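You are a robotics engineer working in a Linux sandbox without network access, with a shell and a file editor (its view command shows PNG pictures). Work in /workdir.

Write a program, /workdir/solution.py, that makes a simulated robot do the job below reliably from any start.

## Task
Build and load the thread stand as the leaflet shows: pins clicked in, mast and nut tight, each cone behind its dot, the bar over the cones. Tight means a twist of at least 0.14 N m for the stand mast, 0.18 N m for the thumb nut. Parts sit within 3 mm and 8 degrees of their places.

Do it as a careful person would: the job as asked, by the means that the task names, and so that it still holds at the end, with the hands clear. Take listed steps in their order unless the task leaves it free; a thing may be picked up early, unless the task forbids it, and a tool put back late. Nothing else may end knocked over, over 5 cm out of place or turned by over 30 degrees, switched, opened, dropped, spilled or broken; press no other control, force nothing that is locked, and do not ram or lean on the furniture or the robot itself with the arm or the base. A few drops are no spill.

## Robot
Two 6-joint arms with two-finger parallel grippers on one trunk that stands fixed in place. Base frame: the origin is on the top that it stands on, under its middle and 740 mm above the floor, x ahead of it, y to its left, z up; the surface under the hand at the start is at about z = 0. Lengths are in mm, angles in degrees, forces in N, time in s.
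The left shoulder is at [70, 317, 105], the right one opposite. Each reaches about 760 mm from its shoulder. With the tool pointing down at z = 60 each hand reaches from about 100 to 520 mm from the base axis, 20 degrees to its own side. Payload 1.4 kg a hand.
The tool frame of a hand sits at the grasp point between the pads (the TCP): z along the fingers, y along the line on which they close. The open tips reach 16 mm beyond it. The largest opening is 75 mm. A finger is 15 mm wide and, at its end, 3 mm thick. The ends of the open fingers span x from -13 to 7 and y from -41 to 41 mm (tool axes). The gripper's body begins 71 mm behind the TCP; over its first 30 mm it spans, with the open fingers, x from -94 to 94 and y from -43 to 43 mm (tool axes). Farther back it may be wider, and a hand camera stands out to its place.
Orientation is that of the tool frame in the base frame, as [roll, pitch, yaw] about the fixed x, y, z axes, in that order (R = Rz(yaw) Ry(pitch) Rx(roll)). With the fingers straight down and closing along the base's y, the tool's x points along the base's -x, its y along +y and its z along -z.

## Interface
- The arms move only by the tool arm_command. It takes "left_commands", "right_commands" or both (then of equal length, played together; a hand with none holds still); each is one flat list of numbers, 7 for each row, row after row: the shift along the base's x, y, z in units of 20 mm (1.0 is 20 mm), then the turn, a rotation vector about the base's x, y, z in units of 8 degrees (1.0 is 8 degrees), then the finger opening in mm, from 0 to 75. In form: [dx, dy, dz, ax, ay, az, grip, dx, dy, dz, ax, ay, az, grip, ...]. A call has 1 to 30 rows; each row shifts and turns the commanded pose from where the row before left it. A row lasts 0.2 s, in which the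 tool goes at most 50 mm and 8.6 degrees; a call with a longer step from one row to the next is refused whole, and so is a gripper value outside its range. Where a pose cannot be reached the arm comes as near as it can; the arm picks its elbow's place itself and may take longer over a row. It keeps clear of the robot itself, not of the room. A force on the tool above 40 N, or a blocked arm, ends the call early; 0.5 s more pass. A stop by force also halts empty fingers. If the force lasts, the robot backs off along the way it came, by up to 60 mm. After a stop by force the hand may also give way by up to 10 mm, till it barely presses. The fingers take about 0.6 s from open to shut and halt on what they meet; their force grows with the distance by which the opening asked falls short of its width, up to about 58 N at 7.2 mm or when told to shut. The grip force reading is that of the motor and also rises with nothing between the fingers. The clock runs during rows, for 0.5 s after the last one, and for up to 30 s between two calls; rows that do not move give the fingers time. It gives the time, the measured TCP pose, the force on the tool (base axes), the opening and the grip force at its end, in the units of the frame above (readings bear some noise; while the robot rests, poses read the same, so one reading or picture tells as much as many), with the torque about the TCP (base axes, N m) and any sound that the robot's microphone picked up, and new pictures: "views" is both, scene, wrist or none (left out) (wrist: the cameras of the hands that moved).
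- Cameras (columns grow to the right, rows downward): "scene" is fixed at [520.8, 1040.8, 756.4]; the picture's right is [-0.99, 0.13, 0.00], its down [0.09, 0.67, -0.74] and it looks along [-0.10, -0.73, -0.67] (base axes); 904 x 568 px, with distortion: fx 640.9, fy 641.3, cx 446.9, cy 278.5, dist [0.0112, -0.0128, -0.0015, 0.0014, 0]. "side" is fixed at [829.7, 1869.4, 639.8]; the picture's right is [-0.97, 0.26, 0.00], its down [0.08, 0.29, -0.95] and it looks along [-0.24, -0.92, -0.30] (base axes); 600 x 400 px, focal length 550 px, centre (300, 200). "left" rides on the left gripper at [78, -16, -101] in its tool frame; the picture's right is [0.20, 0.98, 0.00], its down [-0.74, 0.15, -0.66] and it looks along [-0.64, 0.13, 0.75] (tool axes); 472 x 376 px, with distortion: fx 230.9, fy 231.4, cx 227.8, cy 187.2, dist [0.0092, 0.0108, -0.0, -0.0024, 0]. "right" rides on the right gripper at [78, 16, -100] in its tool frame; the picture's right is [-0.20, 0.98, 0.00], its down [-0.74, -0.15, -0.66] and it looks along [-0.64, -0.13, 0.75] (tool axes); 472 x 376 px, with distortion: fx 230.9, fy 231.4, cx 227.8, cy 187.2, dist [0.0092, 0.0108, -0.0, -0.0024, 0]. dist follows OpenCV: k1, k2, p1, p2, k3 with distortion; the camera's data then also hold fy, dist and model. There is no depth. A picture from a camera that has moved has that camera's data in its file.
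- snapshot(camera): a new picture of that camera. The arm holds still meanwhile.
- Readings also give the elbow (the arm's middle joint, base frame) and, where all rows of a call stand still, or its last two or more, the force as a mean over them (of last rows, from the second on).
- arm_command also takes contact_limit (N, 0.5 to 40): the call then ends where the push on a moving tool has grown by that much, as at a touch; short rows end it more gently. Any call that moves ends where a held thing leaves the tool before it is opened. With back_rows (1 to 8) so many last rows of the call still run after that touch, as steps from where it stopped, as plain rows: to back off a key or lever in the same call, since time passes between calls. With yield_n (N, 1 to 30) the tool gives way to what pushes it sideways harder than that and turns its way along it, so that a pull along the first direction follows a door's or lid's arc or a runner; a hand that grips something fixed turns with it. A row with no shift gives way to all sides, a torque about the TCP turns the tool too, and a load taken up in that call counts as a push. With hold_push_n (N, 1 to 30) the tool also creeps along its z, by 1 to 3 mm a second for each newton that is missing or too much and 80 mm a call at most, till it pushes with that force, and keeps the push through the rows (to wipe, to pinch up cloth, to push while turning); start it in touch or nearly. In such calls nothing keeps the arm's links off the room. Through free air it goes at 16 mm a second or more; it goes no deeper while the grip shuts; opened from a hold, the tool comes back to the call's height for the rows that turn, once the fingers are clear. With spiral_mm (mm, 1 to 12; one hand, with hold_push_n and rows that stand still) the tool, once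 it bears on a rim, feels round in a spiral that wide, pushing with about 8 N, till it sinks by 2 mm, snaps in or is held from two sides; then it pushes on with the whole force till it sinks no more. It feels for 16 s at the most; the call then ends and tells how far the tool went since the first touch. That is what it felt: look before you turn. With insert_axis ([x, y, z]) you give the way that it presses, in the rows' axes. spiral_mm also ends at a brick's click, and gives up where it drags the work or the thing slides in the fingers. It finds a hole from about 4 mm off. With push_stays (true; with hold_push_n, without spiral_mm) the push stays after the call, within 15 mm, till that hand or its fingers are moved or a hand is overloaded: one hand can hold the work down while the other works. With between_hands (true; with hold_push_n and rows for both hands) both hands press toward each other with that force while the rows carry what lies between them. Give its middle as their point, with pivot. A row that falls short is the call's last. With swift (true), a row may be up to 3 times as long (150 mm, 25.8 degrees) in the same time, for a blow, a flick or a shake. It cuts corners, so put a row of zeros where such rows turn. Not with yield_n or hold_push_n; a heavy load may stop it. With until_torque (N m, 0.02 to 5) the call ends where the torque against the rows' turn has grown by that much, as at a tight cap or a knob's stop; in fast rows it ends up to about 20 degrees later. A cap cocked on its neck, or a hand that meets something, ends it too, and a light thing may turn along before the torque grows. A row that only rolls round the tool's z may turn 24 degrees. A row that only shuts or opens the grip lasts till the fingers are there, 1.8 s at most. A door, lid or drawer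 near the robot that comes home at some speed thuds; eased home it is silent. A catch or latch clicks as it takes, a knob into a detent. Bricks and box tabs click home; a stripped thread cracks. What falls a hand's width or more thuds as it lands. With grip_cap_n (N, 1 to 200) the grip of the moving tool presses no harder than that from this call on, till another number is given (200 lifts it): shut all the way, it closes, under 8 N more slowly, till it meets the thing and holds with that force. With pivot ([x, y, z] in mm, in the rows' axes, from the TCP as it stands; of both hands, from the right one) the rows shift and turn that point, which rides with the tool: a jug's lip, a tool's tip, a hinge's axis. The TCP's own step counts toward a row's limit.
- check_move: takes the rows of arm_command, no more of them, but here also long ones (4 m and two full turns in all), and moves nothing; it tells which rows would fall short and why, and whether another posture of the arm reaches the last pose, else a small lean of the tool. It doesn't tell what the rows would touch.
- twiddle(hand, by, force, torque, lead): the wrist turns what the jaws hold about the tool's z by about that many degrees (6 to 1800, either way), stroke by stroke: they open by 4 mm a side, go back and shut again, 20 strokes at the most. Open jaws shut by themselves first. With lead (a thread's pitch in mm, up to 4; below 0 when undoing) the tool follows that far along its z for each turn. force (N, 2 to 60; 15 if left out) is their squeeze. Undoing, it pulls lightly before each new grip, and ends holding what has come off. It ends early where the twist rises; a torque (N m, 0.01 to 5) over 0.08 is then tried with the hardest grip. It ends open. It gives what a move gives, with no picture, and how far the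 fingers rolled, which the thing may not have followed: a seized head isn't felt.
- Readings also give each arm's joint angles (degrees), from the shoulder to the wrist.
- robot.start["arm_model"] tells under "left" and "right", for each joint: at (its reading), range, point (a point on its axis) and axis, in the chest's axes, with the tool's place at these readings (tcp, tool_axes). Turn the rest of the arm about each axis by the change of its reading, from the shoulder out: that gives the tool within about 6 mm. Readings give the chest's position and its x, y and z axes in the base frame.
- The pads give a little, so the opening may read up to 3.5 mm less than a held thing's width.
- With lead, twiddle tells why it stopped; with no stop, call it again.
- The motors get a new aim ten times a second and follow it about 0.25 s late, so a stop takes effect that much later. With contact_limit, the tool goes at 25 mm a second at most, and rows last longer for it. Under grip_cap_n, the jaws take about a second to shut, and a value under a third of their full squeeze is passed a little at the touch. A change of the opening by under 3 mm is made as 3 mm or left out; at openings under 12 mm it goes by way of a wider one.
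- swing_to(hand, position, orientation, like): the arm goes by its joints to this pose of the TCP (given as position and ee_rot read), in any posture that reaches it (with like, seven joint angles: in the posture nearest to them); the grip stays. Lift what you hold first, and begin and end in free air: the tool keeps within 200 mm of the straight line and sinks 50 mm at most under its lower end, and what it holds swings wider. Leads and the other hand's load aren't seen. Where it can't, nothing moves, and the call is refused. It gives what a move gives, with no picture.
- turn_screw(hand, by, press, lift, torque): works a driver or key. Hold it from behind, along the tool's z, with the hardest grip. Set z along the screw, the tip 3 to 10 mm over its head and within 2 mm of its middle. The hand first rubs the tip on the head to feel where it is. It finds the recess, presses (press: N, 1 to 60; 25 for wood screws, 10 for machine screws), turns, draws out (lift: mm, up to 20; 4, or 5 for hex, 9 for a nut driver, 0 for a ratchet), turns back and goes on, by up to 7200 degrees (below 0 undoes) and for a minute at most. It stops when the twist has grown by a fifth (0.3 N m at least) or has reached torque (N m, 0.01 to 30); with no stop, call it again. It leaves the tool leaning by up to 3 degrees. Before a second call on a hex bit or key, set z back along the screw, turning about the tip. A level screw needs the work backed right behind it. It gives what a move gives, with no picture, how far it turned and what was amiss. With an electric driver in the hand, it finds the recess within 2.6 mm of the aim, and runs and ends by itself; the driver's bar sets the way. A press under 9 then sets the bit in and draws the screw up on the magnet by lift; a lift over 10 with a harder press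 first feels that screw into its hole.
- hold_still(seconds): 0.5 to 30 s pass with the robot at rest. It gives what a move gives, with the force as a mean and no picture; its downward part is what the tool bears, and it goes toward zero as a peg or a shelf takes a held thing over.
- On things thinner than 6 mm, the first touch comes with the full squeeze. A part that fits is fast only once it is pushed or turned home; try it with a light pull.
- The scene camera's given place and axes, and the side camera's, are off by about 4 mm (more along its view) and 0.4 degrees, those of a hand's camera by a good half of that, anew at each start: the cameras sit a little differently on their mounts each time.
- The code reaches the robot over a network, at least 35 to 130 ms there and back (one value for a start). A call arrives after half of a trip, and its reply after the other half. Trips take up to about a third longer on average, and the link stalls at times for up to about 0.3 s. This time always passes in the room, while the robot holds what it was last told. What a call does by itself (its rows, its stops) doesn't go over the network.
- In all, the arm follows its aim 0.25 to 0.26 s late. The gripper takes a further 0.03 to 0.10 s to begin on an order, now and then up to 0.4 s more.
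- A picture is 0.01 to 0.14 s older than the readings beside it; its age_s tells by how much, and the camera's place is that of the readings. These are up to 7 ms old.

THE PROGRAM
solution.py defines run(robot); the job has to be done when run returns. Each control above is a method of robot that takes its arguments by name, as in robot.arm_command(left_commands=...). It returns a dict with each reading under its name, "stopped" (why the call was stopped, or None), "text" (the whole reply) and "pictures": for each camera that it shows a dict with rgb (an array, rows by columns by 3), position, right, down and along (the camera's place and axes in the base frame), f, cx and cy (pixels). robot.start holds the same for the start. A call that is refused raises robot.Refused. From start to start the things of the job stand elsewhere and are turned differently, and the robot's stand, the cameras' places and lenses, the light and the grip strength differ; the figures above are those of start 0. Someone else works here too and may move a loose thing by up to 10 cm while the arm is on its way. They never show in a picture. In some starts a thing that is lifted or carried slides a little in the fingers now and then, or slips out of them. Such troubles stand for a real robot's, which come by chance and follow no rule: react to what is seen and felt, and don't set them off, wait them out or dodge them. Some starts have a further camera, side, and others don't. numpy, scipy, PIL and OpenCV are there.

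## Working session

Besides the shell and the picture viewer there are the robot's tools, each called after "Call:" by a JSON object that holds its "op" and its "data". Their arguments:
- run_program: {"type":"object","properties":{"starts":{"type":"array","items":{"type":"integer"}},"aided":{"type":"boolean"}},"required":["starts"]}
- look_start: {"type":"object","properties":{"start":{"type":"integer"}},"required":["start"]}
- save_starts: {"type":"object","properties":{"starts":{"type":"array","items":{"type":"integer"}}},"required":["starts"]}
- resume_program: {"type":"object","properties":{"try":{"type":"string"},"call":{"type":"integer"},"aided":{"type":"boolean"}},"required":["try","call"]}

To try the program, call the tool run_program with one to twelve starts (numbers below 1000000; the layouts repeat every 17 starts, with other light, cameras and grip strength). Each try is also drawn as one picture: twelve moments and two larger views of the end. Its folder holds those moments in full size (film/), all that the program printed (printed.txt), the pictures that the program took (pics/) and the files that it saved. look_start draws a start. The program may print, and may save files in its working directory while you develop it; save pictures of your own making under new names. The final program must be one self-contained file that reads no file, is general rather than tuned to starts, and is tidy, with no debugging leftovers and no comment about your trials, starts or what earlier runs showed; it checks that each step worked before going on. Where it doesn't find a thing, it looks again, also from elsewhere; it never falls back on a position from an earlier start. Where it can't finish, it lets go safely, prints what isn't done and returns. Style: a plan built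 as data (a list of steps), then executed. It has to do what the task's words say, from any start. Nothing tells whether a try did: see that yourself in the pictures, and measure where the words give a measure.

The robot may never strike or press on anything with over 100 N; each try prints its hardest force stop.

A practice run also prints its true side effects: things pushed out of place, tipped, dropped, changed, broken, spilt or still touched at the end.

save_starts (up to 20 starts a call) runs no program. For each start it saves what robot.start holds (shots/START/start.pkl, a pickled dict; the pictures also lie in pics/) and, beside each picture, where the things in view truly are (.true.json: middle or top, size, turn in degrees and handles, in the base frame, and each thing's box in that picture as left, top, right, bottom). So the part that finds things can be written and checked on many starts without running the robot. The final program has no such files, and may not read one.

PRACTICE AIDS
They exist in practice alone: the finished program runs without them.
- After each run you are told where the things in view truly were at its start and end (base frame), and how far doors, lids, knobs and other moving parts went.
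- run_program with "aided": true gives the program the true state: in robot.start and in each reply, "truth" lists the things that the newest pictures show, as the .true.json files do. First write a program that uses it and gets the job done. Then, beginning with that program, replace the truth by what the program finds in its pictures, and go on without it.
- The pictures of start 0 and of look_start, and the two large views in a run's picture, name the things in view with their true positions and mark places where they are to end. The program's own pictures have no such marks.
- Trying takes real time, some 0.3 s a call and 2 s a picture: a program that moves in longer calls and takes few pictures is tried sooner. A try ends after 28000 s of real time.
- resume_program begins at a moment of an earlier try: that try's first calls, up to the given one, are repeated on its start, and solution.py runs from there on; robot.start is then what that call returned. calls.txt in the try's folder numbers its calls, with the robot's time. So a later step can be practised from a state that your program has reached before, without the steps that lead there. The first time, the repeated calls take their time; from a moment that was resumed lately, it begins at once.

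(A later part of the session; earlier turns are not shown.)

View /workdir/tmp/m.png

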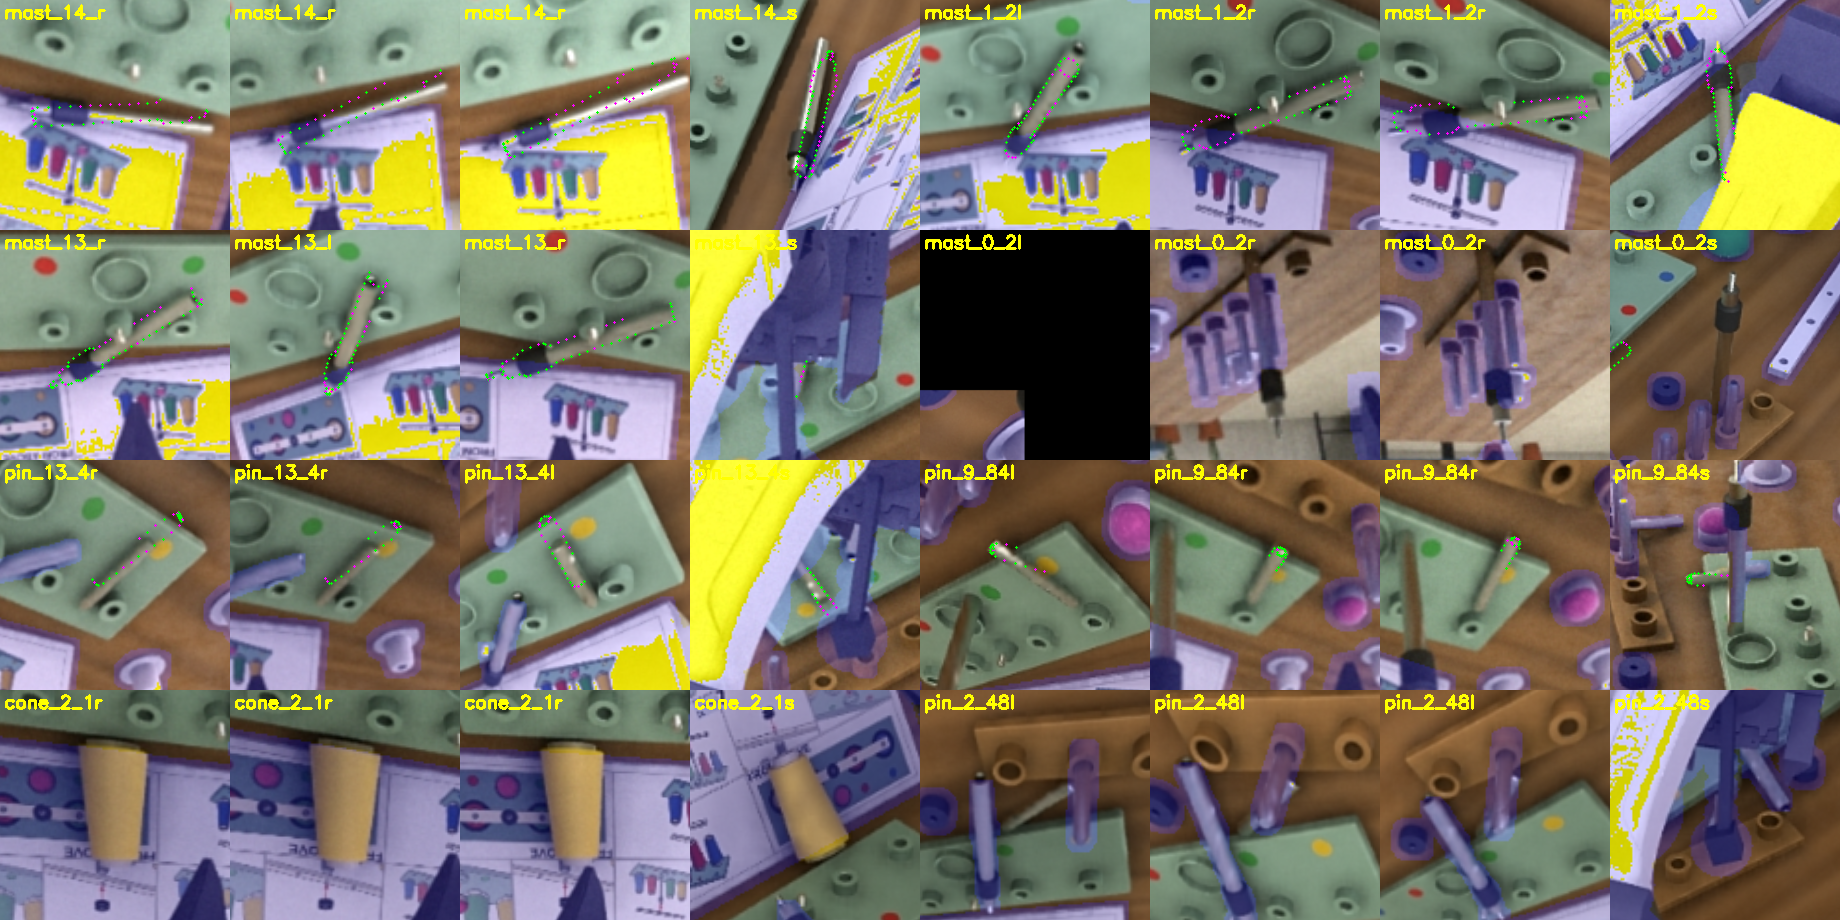

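```bash
cd /workdir && ls && wc -l dev/src/*.py && ls runs | tail -5
```

```text
bak
dev
pics
runs
shots
solution.py
start0
tmp
   120 dev/src/00_head.py
   140 dev/src/10_kin.py
   186 dev/src/20_shapes.py
   192 dev/src/30_belief.py
   288 dev/src/40_vision.py
   104 dev/src/45_find.py
   281 dev/src/50_world.py
   297 dev/src/60_move.py
   122 dev/src/65_survey.py
   200 dev/src/70_grasp.py
   194 dev/src/80_hands.py
   136 dev/src/85_fasten.py
   249 dev/src/90_plan.py
  2509 total
029_start3
029_start5
029_start6
029_start8
029_start9
```

```bash
cd /workdir && cat dev/src/00_head.py dev/src/20_shapes.py dev/src/30_belief.py
```

```text
"""Build and load the thread stand as its leaflet shows.

One Kalman filter holds the places of all things and the errors of the arms and cameras; it is
updated by fitting the outlines of the things to every picture. The plan is a list of steps. Each
step picks a part, carries it on a collision-free path, homes in by sight, fits it and checks it.
Lengths are in mm, angles in degrees (rotation vectors in radians), forces in N.
"""
import contextlib
import itertools
import re  # DBG
from dataclasses import dataclass, replace

import cv2
import numpy as np
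from scipy.sparse.csgraph import dijkstra
from scipy.spatial.distance import cdist
from scipy.spatial.transform import Rotation

UP = np.array([0.0, 0.0, 1.0])
DEG = np.pi / 180


class Trouble(Exception):
    """A part of a step did not work out; thing is what then has to be looked for, if anything."""

    def __init__(self, text, thing=None):
        super().__init__(text)
        self.thing = thing


class Blocked(Trouble):
    """There is no clear way for an arm."""


class Astray(Trouble):
    """A thing is not where it was believed to be."""

    def __init__(self, thing):
        super().__init__(f"the {thing.name} is not where it was", thing)


class Slipped(Trouble):
    """The held thing has left the fingers."""

    def __init__(self, thing):
        super().__init__(f"the {thing.name} has slipped out of the fingers", thing)


# ---------------------------------------------------------------- rigid motions

def rot(vector):
    return cv2.Rodrigues(np.array(vector, float))[0]


def rotvec(R):
    return Rotation.from_matrix(R).as_rotvec()


def norm(v):
    return np.linalg.norm(v, axis=-1)


def unit(v):
    return v / (norm(v)[..., None] + 1e-12)


def pose(p=(0, 0, 0), R=None, yaw=0.0):
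    T = np.eye(4)
    T[:3, :3] = rot(UP * yaw * DEG) if R is None else R
    T[:3, 3] = p
    return T


def inv(T):
    return pose(-T[:3, :3].T @ T[:3, 3], T[:3, :3].T)


def carry(T, points):
    return np.asarray(points, float) @ T[:3, :3].T + T[:3, 3]


def shifted(T, by):
    return pose(T[:3, 3] + by, T[:3, :3])


def turned(T, vector, about):
    R = rot(vector)
    return pose(about + R @ (T[:3, 3] - about), R @ T[:3, :3])


def blend(A, B, t):
    turn = rot(t * rotvec(B[:3, :3] @ A[:3, :3].T))
    return pose(A[:3, 3] + t * (B[:3, 3] - A[:3, 3]), turn @ A[:3, :3])


def angle_between(A, B):
    return norm(rotvec(B[:3, :3] @ A[:3, :3].T)) / DEG


def bearing(v):
    return np.arctan2(v[1], v[0]) / DEG


def towards(heading):
    return np.array([np.cos(heading * DEG), np.sin(heading * DEG), 0.0])


def wrap(angle, period=360):
    return (angle + period / 2) % period - period / 2


def lying(T):
    return T[2, 2] < 0.7


def tool_pose(p, heading, pitch):
    """The fingers close along a level line and lean from straight down towards the heading."""
    return pose(p, rot(UP * heading * DEG) @ rot((0, -pitch * DEG, 0)) @ np.diag([-1.0, 1, -1]))


# ---------------------------------------------------------------- the shapes of the things

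# Weights of red, green and blue by which a thing of that tone stands out from what lies round it.
CONTRAST = {None: (0, 0, 0), "white": (0.35, 0.15, 0.5), "dark": (-0.6, -0.4, 0),
            "mint": (-1, 0.5, 0.5), "red": (0.8, -0.8, 0), "green": (-0.5, 1, -0.5),
            "blue": (-0.7, 0, 0.7), "yellow": (0.3, 0.4, -0.7), "pink": (0.5, -1, 0.5)}
THREAD_COLOURS = ("yellow", "green", "red", "blue")


class Shape:
    """Upright round bodies (x, y, [(radius, z), ...], tone), rims on level faces
    (x, y, z, radius, tone inside) and slabs (half x, half y, low z, high z, tone)."""

    def __init__(self, bodies=(), rims=(), slabs=()):
        self.bodies, self.rims, self.slabs = bodies, rims, slabs
        self.drums = np.array([(x, y, z0, z1, r0, r1) for x, y, profile, _ in bodies
                               for (r0, z0), (r1, z1) in zip(profile, profile[1:]) if z1 > z0],
                              float).reshape(-1, 6)
        self.height = max([*self.drums[:, 3], *(slab[3] for slab in slabs)])
        self.radius = max([*(norm(self.drums[:, :2]) + self.drums[:, 4:].max(1)),
                           *(np.hypot(*slab[:2]) for slab in slabs)])
        ring = np.array([towards(a) for a in range(0, 360, 30)])
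        self.hulls = [np.vstack([(x, y, z0) + r0 * ring, (x, y, z1) + r1 * ring])
                      for x, y, z0, z1, r0, r1 in self.drums]
        self.hulls += [np.array(list(itertools.product((-hx, hx), (-hy, hy), (low, high))))
                       for hx, hy, low, high, _ in slabs]

    def outline(self, eye, step):
        """Rows of (point, tangent, outward direction, contrast, is-contour) as seen from eye."""
        rows = []

        def add(points, tangent, outward, tone, contour):
            rows.append(np.hstack([np.broadcast_to(a, (len(points), np.shape(a)[-1])) for a in
                                   (points, tangent, outward, CONTRAST[tone], [contour])]))

        def circle(x, y, z, r):
            count = max(12, int(2 * np.pi * r / step))
            a = np.arange(count) * 2 * np.pi / count
            radial = np.c_[np.cos(a), np.sin(a), 0 * a]
            return (x, y, z) + r * radial, np.cross(UP, radial), radial

        def line(a, b):
            count = max(1, int(norm(b - a) / step))
            return a + (np.arange(count)[:, None] + 0.5) / count * (b - a), unit(b - a)

        for x, y, profile, tone in self.bodies:
            corners = np.array([(0, profile[0][1]), *profile, (0, profile[-1][1])], float)
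            faces = unit(np.diff(corners, axis=0)[:, ::-1] * [1, -1])
            for (r, z), below, above in zip(profile, faces, faces[1:]):
                if below[0] * above[1] - below[1] * above[0] <= 0:
                    continue
                points, tangent, radial = circle(x, y, z, r)
                front = [((eye - points) * (f[0] * radial + f[1] * UP)).sum(1) > 0
                         for f in (below, above)]
                middle = unit(below + above)
                k = front[0] != front[1]
                add(points[k], tangent[k], middle[0] * radial[k] + middle[1] * UP, tone, 1)
                if tone is None and below @ above < 0.5:
                    k = front[0] & front[1]
                    add(points[k], tangent[k], radial[k], None, 0)
            for (r0, z0), (r1, z1) in zip(profile, profile[1:]):
                away = eye - (x, y, 0)
                ratio = (r0 + (r1 - r0) * (eye[2] - z0) / max(z1 - z0, 1e-6)) / norm(away[:2])
                if z1 - z0 < 1 or abs(ratio) >= 1:
                    continue
                for sense in (-1, 1):
                    radial = towards(bearing(away) + sense * np.arccos(ratio) / DEG)
                    add(*line((x, y, z0) + r0 * radial, (x, y, z1) + r1 * radial), radial, tone, 1)
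        for x, y, z, r, tone in self.rims:
            if eye[2] > z:
                add(*circle(x, y, z, r), tone, 0)
        for hx, hy, low, high, tone in self.slabs:
            for out, reach, half in (((1, 0, 0), hx, hy), ((-1, 0, 0), hx, hy),
                                     ((0, 1, 0), hy, hx), ((0, -1, 0), hy, hx)):
                out = np.array(out, float)
                z = low if eye @ out > reach else high
                middle, along = reach * out + z * UP, (half - 3) * np.cross(UP, out)
                add(*line(middle - along, middle + along), out + (UP if z == high else -UP), tone, 1)
        return np.vstack(rows)

    def blocks(self, start, end):
        """Which of the straight lines from start to end run through the shape."""
        way = end - start
        way = np.where(np.abs(way) < 1e-9, 1e-9, way)
        hit = np.zeros(len(start), bool)
        for hx, hy, low, high, _ in self.slabs:
            a = ([0.3 - hx, 0.3 - hy, low + 0.3] - start) / way
            b = ([hx - 0.3, hy - 0.3, high - 0.3] - start) / way
            hit |= np.minimum(a, b).max(1).clip(0) < np.maximum(a, b).min(1).clip(None, 1)
        x, y, z0, z1, r0, r1 = self.drums.T[:, :, None]
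        a, b = (z0 + 0.05 - start[:, 2]) / way[:, 2], (z1 - 0.05 - start[:, 2]) / way[:, 2]
        first, last = np.minimum(a, b).clip(0), np.maximum(a, b).clip(None, 1)
        slope = (r1 - r0) / (z1 - z0)
        px, py = start[:, 0] - x, start[:, 1] - y
        r, dr = r0 - 0.3 + slope * (start[:, 2] - z0), slope * way[:, 2]
        square = way[:, 0] ** 2 + way[:, 1] ** 2 - dr ** 2
        linear = px * way[:, 0] + py * way[:, 1] - r * dr
        nearest = np.clip(-linear / np.maximum(square, 1e-9), first, last)
        inside = np.min([(square * t + 2 * linear) * t for t in (first, nearest, last)], 0)
        return hit | ((first < last) & (inside + px ** 2 + py ** 2 - r ** 2 < 0)).any(0)

    def distance(self, points):
        """How far points lie from the shape; below zero inside it."""
        gaps = [np.stack([np.abs(points[:, 0]) - hx, np.abs(points[:, 1]) - hy,
                          np.maximum(low - points[:, 2], points[:, 2] - high)])
                for hx, hy, low, high, _ in self.slabs]
        for x, y, z0, z1, r0, r1 in self.drums:
            r = r0 + (r1 - r0) * np.clip((points[:, 2] - z0) / (z1 - z0), 0, 1)
            gaps.append(np.stack([np.hypot(points[:, 0] - x, points[:, 1] - y) - r,
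                                  np.maximum(z0 - points[:, 2], points[:, 2] - z1)]))
        return np.min([np.sqrt((g.clip(0) ** 2).sum(0)) + g.max(0).clip(None, 0) for g in gaps], 0)

    def balls(self):
        """Balls (x, y, z, radius) along the shape's surface."""
        balls = []
        for x, y, z0, z1, r0, r1 in self.drums:
            size = min(r0, r1, 8, (z1 - z0) / 2)
            for t in np.linspace(0, 1, 1 + int((z1 - z0) / 12)):
                ring = r0 + t * (r1 - r0) - size
                centre = (x, y, z0 + size + t * (z1 - z0 - 2 * size))
                balls += [(*centre + ring * towards(a), size)
                          for a in range(0, 360, 45 if ring > 5 else 120 if ring > 1 else 360)]
        for hx, hy, low, high, _ in self.slabs:
            r = (high - low) / 2
            for x in (r - hx, hx - r):
                balls += ball_chain((x, r - hy, low + r), (x, hy - r, low + r), r, int(hy / 7))
        return np.array(balls)


def rod(radius, low, high, tone=None, at=(0, 0)):
    return (*at, [(radius, low), (radius, high)], tone)


# The plate's x runs from the dots to the sockets, its y along their row.
ROW_X, DOT_X, RING_X, PLATE_TOP, BOSS_TOP, STUD_TOP = 18.0, -43.8, -36.5, 15.8, 29.7, 42.0
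STATIONS = (135.1, 58.0, -58.0, -135.1)
RACK_MAST, RACK_PINS, RACK_FLOOR, RACK_TOP = -100.3, (-44.2, 3.8, 51.8, 99.8), 10.0, 25.8
PIN_LENGTH, MAST_SHOULDER, MAST_LENGTH = 82.0, 165.0, 185.0


def plate_shape(dots=(None,) * 4):
    return Shape(
        [rod(13, PLATE_TOP, BOSS_TOP - 0.2, at=(ROW_X, y)) for y in STATIONS]
        + [rod(11.5, PLATE_TOP, BOSS_TOP, at=(ROW_X, 0)), rod(3, BOSS_TOP, STUD_TOP, at=(ROW_X, 0)),
           rod(22.3, PLATE_TOP, 23, at=(RING_X, 0))],
        [(ROW_X, y, BOSS_TOP - 0.2, 6.2, "dark") for y in STATIONS]
        + [(DOT_X, y, PLATE_TOP, 8.8, tone) for y, tone in zip(STATIONS, dots)],
        [(62, 174.6, 3.6, PLATE_TOP - 1.4, "mint")])


def cone_shape(colour):
    return Shape([(0, 0, [(27.8, 6), (20.4, 100)], colour), rod(13.5, 100, 108, "white")],
                 [(0, 0, 108, 10.3, "dark")])


SHAPES = {
    "plate": plate_shape(),
    "rack": Shape([rod(12.4, RACK_FLOOR, RACK_TOP, at=(0, y)) for y in (RACK_MAST, *RACK_PINS)],
                  [(0, y, RACK_TOP, 7.6, "dark") for y in RACK_PINS]
                  + [(0, RACK_MAST, RACK_TOP, 9.8, "dark")], [(24.3, 124.7, 0, 9.5, None)]),
    "easel": Shape(slabs=[(60, 208, 0, 115, None)]),
    "leaflet": Shape(slabs=[(150, 208, -3, 0, "white")]),
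    "mast": Shape([rod(8, 0, MAST_SHOULDER), rod(12, 120.8, 146.8, "dark"),
                   rod(2.7, MAST_SHOULDER, MAST_LENGTH)]),
    "pin": Shape([(0, 0, [(6, 0), (6, 76), (3.5, PIN_LENGTH)], None)]),
    "holder": Shape([(0, 0, [(27.9, 0), (27.9, 4), (17.5, 4), (14.8, 35.8), (12.2, 40)], "white")],
                    [(0, 0, 40, 6.1, "dark")]),
    "bar": Shape(rims=[(0, 0, 10, 3.5, "dark")] + [(0, y, 10, 4.7, "dark") for y in STATIONS],
                 slabs=[(11, 150, 0, 10, "white")]),
    "nut": Shape([(0, 0, [(7.5, 0), (7.5, 3.8), (14.3, 3.8), (14.3, 18)], "dark")],
                 [(0, 0, 18, 3.5, "dark")]),
    "cushion": Shape([rod(19, 0, 21),
                      (0, 0, [(18.6, 21), (17.2, 24), (14, 28), (8.6, 31.5), (2, 33)], "pink")]),
}


def on_its_side(dip, radius, length):
    """The pose of a fallen thing: its middle over the origin, its top towards y, its x down."""
    R = rot((-dip * DEG, 0, 0)) @ [[0, -1, 0], [0, 0, 1], [-1, 0, 0]]
    return pose((0, -length / 2, radius), R)


FALLEN = {"cone": on_its_side(4.5, 28.2, 108), "pin": on_its_side(0, 6, PIN_LENGTH),
          "mast": on_its_side(-1.9, 8, MAST_LENGTH)}


# ---------------------------------------------------------------- what is known, and how well

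class Belief:
    """The joint covariance of all frames' errors."""

    def __init__(self):
        self.cov = np.zeros((0, 0))
        self.frames = []

    def admit(self, frame, sigma):
        start = len(self.cov)
        self.cov = np.pad(self.cov, (0, len(sigma)))
        frame.index = np.arange(start, len(self.cov))
        self.frames.append(frame)
        self.loosen(frame.index, sigma)

    def reset(self, index, cov):
        self.cov[index] = 0
        self.cov[:, index] = 0
        self.cov[np.ix_(index, index)] = cov

    def loosen(self, index, sigma):
        self.cov[index, index] += np.square(sigma)

    def nudge(self, change):
        for frame in self.frames:
            if change[frame.index].any():
                frame.nudge(change[frame.index])

    def observe(self, slopes, miss, sigma):
        """Learn that slopes @ errors equals miss."""
        slopes = np.atleast_2d(slopes)
        gain = self.cov @ slopes.T @ np.linalg.inv(
            slopes @ self.cov @ slopes.T + np.eye(len(slopes)) * np.square(sigma))
        self.cov = self.cov - gain @ slopes @ self.cov
        self.nudge(gain @ np.atleast_1d(miss))

    def drop_last(self):
        start = self.frames.pop().index[0]
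        self.cov = self.cov[:start, :start]

    def save(self):
        return self.cov.copy(), [(frame.parent, frame.value.copy()) for frame in self.frames]

    def restore(self, saved):
        self.cov = saved[0].copy()
        for frame, (parent, value) in zip(self.frames, saved[1]):
            frame.parent, frame.value = parent, value.copy()


def spread(xy=0.0, z=0.0, tilt=0.0, yaw=0.0):
    return np.array([xy, xy, z, tilt * DEG, tilt * DEG, yaw * DEG])


def twists_at(twists, point):
    """Twists with their shift taken at a point instead of the origin."""
    return np.vstack([twists[:3] - np.cross(point, twists[3:].T).T, twists[3:]])


class Frame:
    """An uncertain pose relative to a parent frame (None: the robot's base frame)."""

    def __init__(self, belief, parent, value, sigma):
        self.belief, self.parent, self.value = belief, parent, value
        belief.admit(self, sigma)

    def pose(self):
        return self.parent.pose() @ self.value if self.parent else self.value

    def at(self, point=(0, 0, 0)):
        return carry(self.pose(), point)

    def nudge(self, change):
        self.value = self.value @ pose(change[:3], rot(change[3:]))

    def twists(self):
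        """How each error moves this frame: rows of shift at the base's origin, then of turn."""
        out = self.parent.twists() if self.parent else np.zeros((6, len(self.belief.cov)))
        T = self.pose()
        out[:3, self.index[:3]] = out[3:, self.index[3:]] = T[:3, :3]
        out[:3, self.index[3:]] = np.cross(T[:3, 3], T[:3, :3].T).T
        return out


class Fixed:
    """A pose that is taken as sure relative to a frame."""

    def __init__(self, parent, T):
        self.parent, self.value, self.twists = parent, inv(parent.pose()) @ T, parent.twists

    def pose(self):
        return self.parent.pose() @ self.value


class Joints:
    """An arm's read angles, put right by a lasting offset and a changing play in each joint and by
    an error of its base. The errors cancel at the TCP in the posture in which it was zeroed."""

    OFFSET = np.array([0.5, 0.6, 0.9, 3.0, 1.4, 2.6])
    PLAY = np.array([0.15, 0.15, 0.2, 0.3, 0.3, 0.25])
    ZEROED = np.array([0.5, 25, 74, 82, 90, 0.5])

    def __init__(self, belief, side):
        self.belief, self.side, self.q, self.value = belief, side, self.ZEROED, np.zeros(12)
        self.parent = self.base = Frame(belief, None, pose(), spread(60, 60, 0.7, 0.05))
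        self.cached = (None, None)
        belief.admit(self, np.r_[self.OFFSET, self.PLAY])
        belief.observe(twists_at(self.twists(), self.pose()[:3, 3])[:3], np.zeros(3), 1.5)

    def update(self, q):
        """Take a new reading; the play is forgotten as far as the joints have moved."""
        keep = np.exp(-(np.abs(q - self.q) + 0.1 * norm(q - self.q)) / 2) * 0.97
        play, cov = self.index[6:], self.belief.cov
        self.value[6:] *= keep
        cov[play] *= keep[:, None]
        cov[:, play] *= keep
        self.belief.loosen(play, self.PLAY * np.sqrt(1 - keep ** 2))
        self.q = q

    def error(self):
        return self.value[:6] + self.value[6:]

    def solved(self):
        q = self.q + self.error()
        if not np.array_equal(q, self.cached[0]):
            self.cached = q, [a[0] for a in forward(self.side, q)]
        return self.cached[1]

    def pose(self):
        return self.base.value @ self.solved()[0]

    def nudge(self, change):
        self.value = self.value + change

    def twists(self):
        _, points, axes = self.solved()
        points, axes = carry(self.base.value, points), axes @ self.base.value[:3, :3].T
        out = self.base.twists()
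        out[:, self.index] = np.tile(np.c_[np.cross(points, axes), axes].T * DEG, 2)
        return out


class Thing(Frame):
    """A thing on the table, on another thing or in a hand; its origin is the middle of its foot."""

    def __init__(self, belief, kind, parent, value, sigma, colour=None):
        super().__init__(belief, parent, value, sigma)
        self.kind, self.colour = kind, colour
        self.plainness = float(kind != "easel")  # lowered when it has proved hard to make out
        self.name = f"{colour} {kind}" if colour else kind
        self.shape = cone_shape(colour) if kind == "cone" else SHAPES[kind]

    def put(self, parent, value, sigma):
        """Forget the thing's place and give it a new one, with errors along the parent's axes."""
        self.parent, self.value = parent, value
        axes = np.kron(np.eye(2), value[:3, :3])
        self.belief.reset(self.index, axes.T * np.square(sigma) @ axes)

    def hand_over(self, parent):
        """From now on the thing rides with another frame; what is known of its place is kept."""
        T = self.pose()
        twists = twists_at(self.twists() - parent.twists(), T[:3, 3])
        change = np.eye(len(self.belief.cov))
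        change[self.index] = np.vstack([T[:3, :3].T @ twists[:3], T[:3, :3].T @ twists[3:]])
        self.belief.cov = change @ self.belief.cov @ change.T
        self.parent, self.value = parent, inv(parent.pose()) @ T

    def rides_on(self, other):
        return self.parent is other or isinstance(self.parent, Thing) and self.parent.rides_on(other)

    def outline(self, eye, step):
        return self.shape.outline(eye, step)


class Fingers:
    """The open fingers as a mark by which a hand's camera finds its place on the hand."""

    shape = None

    def __init__(self, tool, gap):
        self.pose, self.twists, self.gap = tool.pose, tool.twists, gap

    def outline(self, eye, step):
        rows = []
        for finger, (a, b) in itertools.product((-1, 1), FINGER_EDGES):
            points = (np.linspace(a, b, 16) + (0, self.gap / 2, 0)) * (1, finger, 1)
            tangent = unit(points[-1] - points[0])
            outward = finger * unit(np.cross(points[0] - eye, tangent))
            rows += [np.r_[p, tangent, outward, CONTRAST["dark"], 0] for p in points]
        return np.array(rows)
```

```bash
cd /workdir && cat dev/src/40_vision.py dev/src/45_find.py
```

```text
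# ---------------------------------------------------------------- seeing

WOOD = np.array([128.0, 95.0, 65.0])
HUES = [("wood", 0.28, -0.35), ("wood", 0.19, -0.2), ("grey", 0, 0), ("grey", 0.07, -0.17),
        ("mint", -0.22, -0.06), ("yellow", 0.15, -1.2), ("green", -0.8, -0.7), ("red", 1.3, 0),
        ("blue", -0.5, 0.6), ("blue", -0.25, 0.4), ("pink", 0.65, 0.22)]
HAND_SHADOW = 165.0  # this near to a hand's camera, white things may look darker than their ground
TONES = ["wood", "grey", "white", "dark", "mint", "pink", *THREAD_COLOURS]


def camera_pose(picture):
    u, _, vt = np.linalg.svd(np.array([picture[k] for k in ("right", "down", "along")], float).T)
    return pose(picture["position"], u @ vt)


class View:
    """A picture, with the frame of its camera and what blocks its sight."""

    def __init__(self, picture, camera, balls):
        self.camera, self.balls = camera, balls
        self.focal = np.array([picture["f"], picture.get("fy", picture["f"])])
        self.centre = np.array([picture["cx"], picture["cy"]])
        self.lens = np.array(picture.get("dist", np.zeros(5)), float)
        self.image = cv2.GaussianBlur(picture["rgb"].astype(np.float32), (0, 0), 0.7)
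        self.size = np.array(self.image.shape[1::-1])
        self.covered = np.zeros(self.image.shape[:2], np.uint8)
        self.labels, self.maps, self.support = None, {}, {}

    def pose(self):
        return self.camera.pose()

    def pixels(self, local):
        depth = np.maximum(local[..., 2], 1.0)
        x, y = local[..., 0] / depth, local[..., 1] / depth
        r2 = np.minimum(x * x + y * y, 4)
        k1, k2, p1, p2, k3 = self.lens
        grow = 1 + r2 * (k1 + r2 * (k2 + r2 * k3)) + 2 * (p1 * y + p2 * x)
        return np.stack([x * grow + p2 * r2, y * grow + p1 * r2], -1) * self.focal + self.centre

    def project(self, points):
        return self.pixels(carry(inv(self.pose()), points))

    def silhouette(self, pieces):
        """The mask of the convex hulls of sets of points, with a rim."""
        mask, to_local = np.zeros(self.image.shape[:2], np.uint8), inv(self.pose())
        for piece in pieces:
            local = carry(to_local, piece)
            if (local[:, 2] > 1).any():
                corners = self.pixels(local).clip(-3000, 3000).round().astype(np.int32)
                cv2.fillConvexPoly(mask, cv2.convexHull(corners), 1)
        return cv2.dilate(mask, np.ones((7, 7), np.uint8))

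    def lookup(self, array, uv):
        u, v = np.moveaxis(np.clip(uv + 0.5, 0, self.size - 1).astype(int), -1, 0)
        return array[v, u]

    def inside(self, uv):
        return ((uv > 3) & (uv < self.size - 4)).all(-1)

    def behind_robot(self, points):
        eye = self.pose()[:3, 3]
        centres, rays = self.balls[:, :3] - eye, unit(points - eye)
        along = rays @ centres.T
        miss = (centres ** 2).sum(1) - along ** 2
        return ((miss < self.balls[:, 3] ** 2) & (along > 0)
                & (along < norm(points - eye)[:, None])).any(1)

    def hidden(self, things=()):
        """The mask of all that the robot and the given things hide."""
        mask = self.covered | self.silhouette(carry(thing.pose(), piece) for thing in things
                                              for piece in thing.shape.hulls)
        local = carry(inv(self.pose()), self.balls[:, :3])
        for uv, depth, radius in zip(self.pixels(local), local[:, 2], self.balls[:, 3]):
            if depth > 2 * radius:
                cv2.circle(mask, uv.clip(-4000, 4000).astype(int).tolist(),
                           int(self.focal[0] * (radius + 3) / depth), 1, -1)
        return mask

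    def shows(self, points):
        """Which points lie in the picture, well clear of the robot."""
        uv = self.project(points)
        return self.inside(uv) & (self.lookup(cv2.dilate(self.hidden(), np.ones((31, 31))), uv) == 0)

    def balance(self, gain):
        """Bring the table's wood to its usual colour; returns the gain, for views without wood."""
        x, y = np.meshgrid(np.arange(100, 620, 8.0), np.arange(-500, 500, 8.0))
        uv = self.project(np.c_[x.ravel(), y.ravel(), 0 * x.ravel()])
        r, g, b = colours = self.lookup(self.image, uv[self.inside(uv)]).T
        wood = (r > 1.14 * g) & (r < 1.8 * g) & (g > 1.14 * b) & (g < 2.2 * b)
        if wood.sum() > 150:
            gain = WOOD / np.median(colours[:, wood], 1)
        self.image *= gain.astype(np.float32)
        return gain

    def tones(self):
        """Each pixel's index in TONES."""
        if self.labels is None:
            r, g, b = np.moveaxis(np.log(self.image + 8), -1, 0)
            nearest = np.argmin([(r - g - x) ** 2 + (b - g - y) ** 2 for _, x, y in HUES], 0)
            self.labels = np.array([TONES.index(hue[0]) for hue in HUES], np.int8)[nearest]
            level, grey = self.image.max(2), self.labels == TONES.index("grey")
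            self.labels[grey & (level > 125)] = TONES.index("white")
            self.labels[grey & (level < 85) | (level < 35)] = TONES.index("dark")
        return self.labels

    def wood_edges(self):
        """How much of an edge there is at each pixel, away from the coloured and white things."""
        if "edges" not in self.maps:
            level = np.log(self.image.mean(2) + 8)
            slope = np.hypot(cv2.Sobel(level, -1, 1, 0), cv2.Sobel(level, -1, 0, 1))
            gaudy = ~np.isin(self.tones(), [TONES.index(t) for t in ("wood", "grey", "dark")])
            gaudy = cv2.morphologyEx(gaudy.astype(np.uint8), cv2.MORPH_OPEN, np.ones((4, 4)))
            slope[cv2.dilate(gaudy, np.ones((7, 7))) > 0] = 0.1
            self.maps["edges"] = cv2.GaussianBlur(slope.clip(0, 0.5), (0, 0), 1)
        return self.maps["edges"]


def strength(difference, contrast):
    """How well colour steps from outside to inside an edge agree with its tone."""
    signed = (difference * contrast).sum(-1)
    return np.where(contrast.any(-1), signed, norm(difference) * 0.8)


class Edges:
    """The outline points of a group of things that a view shows."""

    def __init__(self, view, group, others):
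        self.view, self.group = view, group
        eye = view.pose()[:3, 3]
        rows, owner = [], []
        for k, thing in enumerate(group):
            T = thing.pose()
            local_eye = carry(inv(T), eye)
            found = thing.outline(local_eye, 4 * max(norm(local_eye), 110) / view.focal[0])
            if thing.shape:
                near = found[:, :3] + 1.2 * unit(found[:, 6:9])
                far = near + 60 * unit(near - local_eye)
                found = found[(found[:, 12] == 0) | ~thing.shape.blocks(near, far)
                              | ~found[:, 9:12].any(1)]
            points = carry(T, found[:, :3])
            uv = view.project(points)
            keep = view.inside(uv) & ((points - eye) @ view.pose()[:3, 2] > 20)
            if thing.shape:
                keep &= (view.lookup(view.covered, uv) == 0) & ~view.behind_robot(points)
            rows.append(np.c_[found, points, found[:, 3:6] @ T[:3, :3].T,
                              found[:, 6:9] @ T[:3, :3].T][keep])
            owner += [k] * keep.sum()
        rows, owner = np.vstack(rows), np.array(owner, int)
        for thing in others:
            if len(rows):
                to_local = inv(thing.pose())
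                free = ~thing.shape.blocks(carry(to_local, rows[:, 13:16]), carry(to_local, eye))
                rows, owner = rows[free], owner[free]
        self.local, self.contrast, self.owner = rows[:, :3], rows[:, 9:12], owner
        self.on_rim = rows[:, 12] == 0
        points = rows[:, 13:16]
        self.contrast[(self.contrast > 0).all(1) & (norm(points - eye) < HAND_SHADOW)] = 0
        uv = view.project(points)
        self.normal = unit(view.project(points + 0.1 * rows[:, 16:19]) - uv)[:, ::-1] * [1, -1]
        outward = view.project(points + 0.1 * rows[:, 19:22]) - uv
        self.normal *= np.where((outward * self.normal).sum(1) < 0, -1, 1)[:, None]

    def __len__(self):
        return len(self.owner)

    def points(self):
        poses = np.array([thing.pose() for thing in self.group])[self.owner]
        return np.einsum("nij,nj->ni", poses[:, :3, :3], self.local) + poses[:, :3, 3]

    def slopes(self):
        """How each point's pixel moves with each error of the belief."""
        view, points = self.view, self.points()
        T = view.pose()
        local = carry(inv(T), points)
        by_point = (T[:3, :2].T - (local[:, :2] / local[:, 2:])[:, :, None] * T[:3, 2]) \
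            * (view.focal / local[:, 2:])[:, :, None]
        by_twist = np.concatenate([by_point, np.cross(points[:, None], by_point)], 2)
        own = view.camera.twists()
        out = np.zeros((len(self), 2, own.shape[1]))
        for k, thing in enumerate(self.group):
            out[self.owner == k] = by_twist[self.owner == k] @ (thing.twists() - own)
        return out

    def agreement(self, uv, width, pick=slice(None)):
        """The share of the points that lie on a fitting colour step, for trial sets of pixels."""
        step = width * self.normal[pick]
        difference = (self.view.lookup(self.view.image, uv - step)
                      - self.view.lookup(self.view.image, uv + step))
        return np.clip(strength(difference, self.contrast[pick]) / 45, -0.3, 1).mean(-1)

    def search(self, reach):
        """The picture's edge next to each point: its pixel, its offset and a weight."""
        uv = self.view.project(self.points())
        s = np.arange(-reach - 1, reach + 1.01, 0.5)
        line = (uv[:, None] + s[:, None] * self.normal[:, None]).astype(np.float32)
        colours = cv2.remap(self.view.image, line, None, cv2.INTER_CUBIC,
                            borderMode=cv2.BORDER_REPLICATE)
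        g = strength(colours[:, :-2] - colours[:, 2:], self.contrast[:, None])
        peak = (g[:, 1:-1] >= g[:, 2:]) & (g[:, 1:-1] > g[:, :-2]) & (g[:, 1:-1] > 2.5)
        merit = peak * np.sqrt(g[:, 1:-1].clip(0)) * np.exp(-(s[2:-2] / reach) ** 2)
        best, row = merit.argmax(1), np.arange(len(uv))
        a, b, c = (g[row, best + k] for k in range(3))
        offset = s[best + 2] + np.clip(0.25 * (a - c) / np.minimum(a - 2 * b + c, -1e-6), -0.3, 0.3)
        weight = np.clip(b / 12, 0, 1) * (merit.max(1) > 0)
        return uv + offset[:, None] * self.normal, offset, weight

    def support(self):
        """For each thing of the group: its number of points, and the share that lie on edges. The
        sides of a slab would fit anywhere along it, so its holes have to fit as well."""
        if not len(self):
            return [(0, 0.0)] * len(self.group)
        _, offset, weight = self.search(2)
        good = (np.abs(offset) < 1.1) & (weight > 0.3)
        out = []
        for k, thing in enumerate(self.group):
            own, holes = good[self.owner == k], good[(self.owner == k) & self.on_rim]
            share = own.sum() / max(len(own), 1)
            if len(holes) >= 20 and thing.shape and thing.shape.slabs:
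                share = min(share, holes.mean() * 1.5)
            out.append((len(own), share))
        return out


def overall(support):
    """The number of points and the share of them on edges, over several things."""
    count = sum(n for n, _ in support)
    return count, sum(n * share for n, share in support) / max(count, 1)


def rough_fit(edges, cov, limit):
    """Try the errors that move the outline most on a grid; returns the best, and the grid's step."""
    pick = slice(None, None, max(1, len(edges) // 200))
    slopes = edges.slopes()[pick]
    values, vectors = np.linalg.eigh(cov)
    root = vectors * np.sqrt(values.clip(0))
    across = np.einsum("nk,nkj->nj", edges.normal[pick], slopes) @ root
    values, vectors = np.linalg.eigh(across.T @ across / len(across))
    sizes, modes = np.sqrt(values[:-5:-1].clip(1e-9)), root @ vectors[:, :-5:-1]
    reach, step = np.minimum(3 * sizes, limit), 1.2
    while np.prod(2 * (reach / step).astype(int) + 1) > 4000:
        step *= 1.15
    grid = np.array(list(itertools.product(*(np.arange(-n, n + 1) for n in
                                             (reach / step).astype(int))))) * step / sizes
    uv = edges.view.project(edges.points()[pick]) + np.einsum("nkj,hj->hnk", slopes @ modes, grid)
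    merit = edges.agreement(uv, 0.6 + 0.8 * step, pick) - 0.008 * (grid ** 2).sum(1)
    return modes @ grid[merit.argmax()], step


def fit(belief, view, group, others, needed=0.5, leeway=1000.0):
    """Update the belief from the group's outline in a view, if enough of it lies on edges.
    The outline is sought within leeway mm. Returns each thing's number of visible outline points and
    the share of them on edges."""
    edges = Edges(view, group, others)
    if len(edges) < 15:
        return [(0, 0.0)] * len(group)
    saved, cov = belief.save(), belief.cov
    total, step = np.zeros(len(cov)), np.inf
    limit = leeway * view.focal[0] / np.median(norm(edges.points() - view.pose()[:3, 3]))
    for _ in range(3):
        if step > 2 and len(edges) >= 15:
            change, step = rough_fit(edges, cov, min(limit, 2.5 * step))
            belief.nudge(change)
            total += change
            edges = Edges(view, group, others)
    for k, reach in enumerate((5, 4, 3, 2.5, 2, 1.5)):
        if len(edges) < 15:
            belief.restore(saved)
            return [(0, 0.0)] * len(group)
        target, _, weight = edges.search(reach)
        H = np.einsum("nk,nkj->nj", edges.normal, edges.slopes())
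        miss = ((target - view.project(edges.points())) * edges.normal).sum(1)
        change = np.zeros(len(cov))
        for _ in range(3):
            weighted = H.T * weight / (1 + ((miss - H @ change) / (0.3 * reach)) ** 2)
            gain = cov @ np.linalg.inv(np.eye(len(cov)) + weighted @ H @ cov)
            change = gain @ (weighted @ (miss + H @ total)) - total
        belief.nudge(change)
        total += change
        if k in (1, 3):
            edges = Edges(view, group, others)
    support = edges.support()
    if overall(support)[1] < needed:
        belief.restore(saved)
    else:
        belief.cov = (gain + gain.T) / 2
    return support


# ---------------------------------------------------------------- finding things anew

CELL = 4.0
MAP_X, MAP_Y = np.meshgrid(np.arange(-80, 880, CELL), np.arange(-760, 760, CELL), indexing="ij")
# A thing's tone, level cuts through it, and a rim round it that shows the bare table; cuts and rim
# are given as (z, half width, half length or 0 if round).
CUTS = {"plate": ("mint", [(12, 56, 168)], (0, 70, 183)),
        "bar": ("white", [(8, 8, 146)], (0, 20, 160)),
        "cone": (None, [(15, 22, 0), (50, 20, 0), (85, 17, 0)], (0, 36, 0)),
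        "holder": ("white", [(2, 25, 0), (20, 13, 0), (37, 11, 0)], (0, 36, 0)),
        "cushion": ("pink", [(25, 11, 0)], (0, 28, 0)),
        "nut": ("dark", [(6, 10, 0), (15, 10, 0)], (0, 24, 0)),
        "collar": ("dark", [(138, 8, 0), (150, 8, 0)], (144, 30, 0)),
        "fallen cone": (None, [(24, 17, 42)], (24, 34, 55)),
        "fallen pin": ("white", [(7, 4, 37)], (0, 12, 41)),
        "fallen mast": ("white", [(10, 5, 80)], (0, 16, 90))}


def stencil(half_width, half_length, yaw, rim=False):
    """Weights that average a map over a disc or a turned rectangle, or one side of its rim."""
    reach = int(np.hypot(half_width, half_length) / CELL) + 3
    x, y = CELL * np.mgrid[-reach:reach + 1, -reach:reach + 1]
    c, s, _ = towards(yaw)
    across, along = c * x + s * y, c * y - s * x
    depth = (np.maximum(np.abs(across) - half_width, np.abs(along) - half_length)
             if half_length else np.hypot(x, y) - half_width)
    weights = (np.abs(depth - CELL) <= CELL) & (across > 0) if rim else depth <= 0
    return weights.astype(np.float32) / weights.sum()


class Search:
    """What some views show where the things that are known leave them free."""

    def __init__(self, views, known):
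        self.views = [(view, np.where(view.hidden(known), -1, view.tones())) for view in views]

    def evidence(self, z, values, otherwise):
        """The mean worth of the tones that the views show at each cell of a level plane."""
        table = np.array([values.get(tone, otherwise) for tone in TONES] + [0], np.float32)
        total, count = 0, 0.3
        for view, tones in self.views:
            if z not in view.maps:
                local = carry(inv(view.pose()), np.stack([MAP_X, MAP_Y, 0 * MAP_X + z], -1))
                uv = view.pixels(local)
                index = view.lookup(np.arange(tones.size).reshape(tones.shape), uv)
                view.maps[z] = np.where(view.inside(uv) & (local[..., 2] > 30), index, -1)
            shown = np.append(tones, -1)[view.maps[z]]
            total, count = total + table[shown], count + (shown >= 0)
        return (total / count).astype(np.float32)

    def places(self, kind, colour=None, count=8):
        """The poses on the table at which the views' tones best suit a thing."""
        if kind not in CUTS:
            return []
        tone, cuts, rim = CUTS[kind]
        tone = tone or colour
        worth = {tone: 1, "wood": -1, "grey": 0.7 if tone == "white" else 0.2}
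        layers = [self.evidence(z, worth, -0.2) for z, *_ in cuts]
        ground = self.evidence(rim[0], {tone: -1, "wood": 1}, 1 if rim[0] else -0.2)
        best, best_yaw = np.full(MAP_X.shape, -9.0), np.zeros(MAP_X.shape)
        for yaw in range(0, 180, 3) if rim[2] else [0]:
            inner = np.mean([cv2.filter2D(layer, -1, stencil(*cut[1:], yaw))
                             for layer, cut in zip(layers, cuts)], 0)
            sides = [cv2.filter2D(ground, -1, stencil(*rim[1:], yaw + turn, True))
                     for turn in range(0, 360, 180 if rim[2] else 90)]
            outer = np.min(sides, 0) + np.mean(sides, 0)
            merit = np.where((inner > 0.1) & (MAP_X > -20), inner + 0.4 * outer, -9)
            best_yaw[merit > best] = yaw
            best = np.maximum(best, merit)
        found = []
        while len(found) < count and best.max() > 0.15:
            k = np.unravel_index(best.argmax(), best.shape)
            found.append(pose((MAP_X[k], MAP_Y[k], 0), yaw=best_yaw[k]))
            best[np.hypot(MAP_X - MAP_X[k], MAP_Y - MAP_Y[k]) < 30] = -9
        return found

    def racks(self):
        """For each likely collar of the mast, the turns of the rack that suit the edges best."""
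        marks = [(x, y, z) for x in (-24.3, 24.3) for y in range(-110, 111, 20) for z in (0, 9.5)]
        marks += [(x, y, z) for x in (-5, 5) for y in RACK_PINS for z in (18, 26, 50, 65, 80, 90)]
        found = []
        for T in self.places("collar", count=4):
            poses = [T @ pose(yaw=yaw) @ pose((0, -RACK_MAST, 0)) for yaw in range(0, 360, 2)]
            points, merit = np.array([carry(P, marks) for P in poses]), 0
            for view, tones in self.views:
                uv = view.project(points)
                seen = view.inside(uv) & (view.lookup(tones, uv) >= 0)
                merit += (view.lookup(view.wood_edges(), uv) * seen).sum(1) / (seen.sum(1) + 20)
            peaks = np.flatnonzero((merit > np.roll(merit, 1)) & (merit >= np.roll(merit, -1)))
            found += [(merit[k], poses[k]) for k in peaks]
        return [T for _, T in sorted(found, key=lambda pair: -pair[0])[:6]]

    def dots(self, T):
        """The thread colour at each dot of a plate at T, and how many samples showed it."""
        votes = np.zeros((len(STATIONS), len(TONES) + 1))
        for (view, tones), x, y in itertools.product(self.views, (-4, 0, 4), (-4, 0, 4)):
            uv = view.project(carry(T, [(DOT_X + x, at + y, PLATE_TOP) for at in STATIONS]))
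            votes[range(len(STATIONS)), view.lookup(tones, uv)] += view.inside(uv)
        votes[:, TONES.index("red")] += votes[:, TONES.index("pink")]
        order = max(itertools.permutations(THREAD_COLOURS),
                    key=lambda o: sum(v[TONES.index(c)] for v, c in zip(votes, o)))
        return order, np.array([v[TONES.index(c)] for v, c in zip(votes, order)])
```

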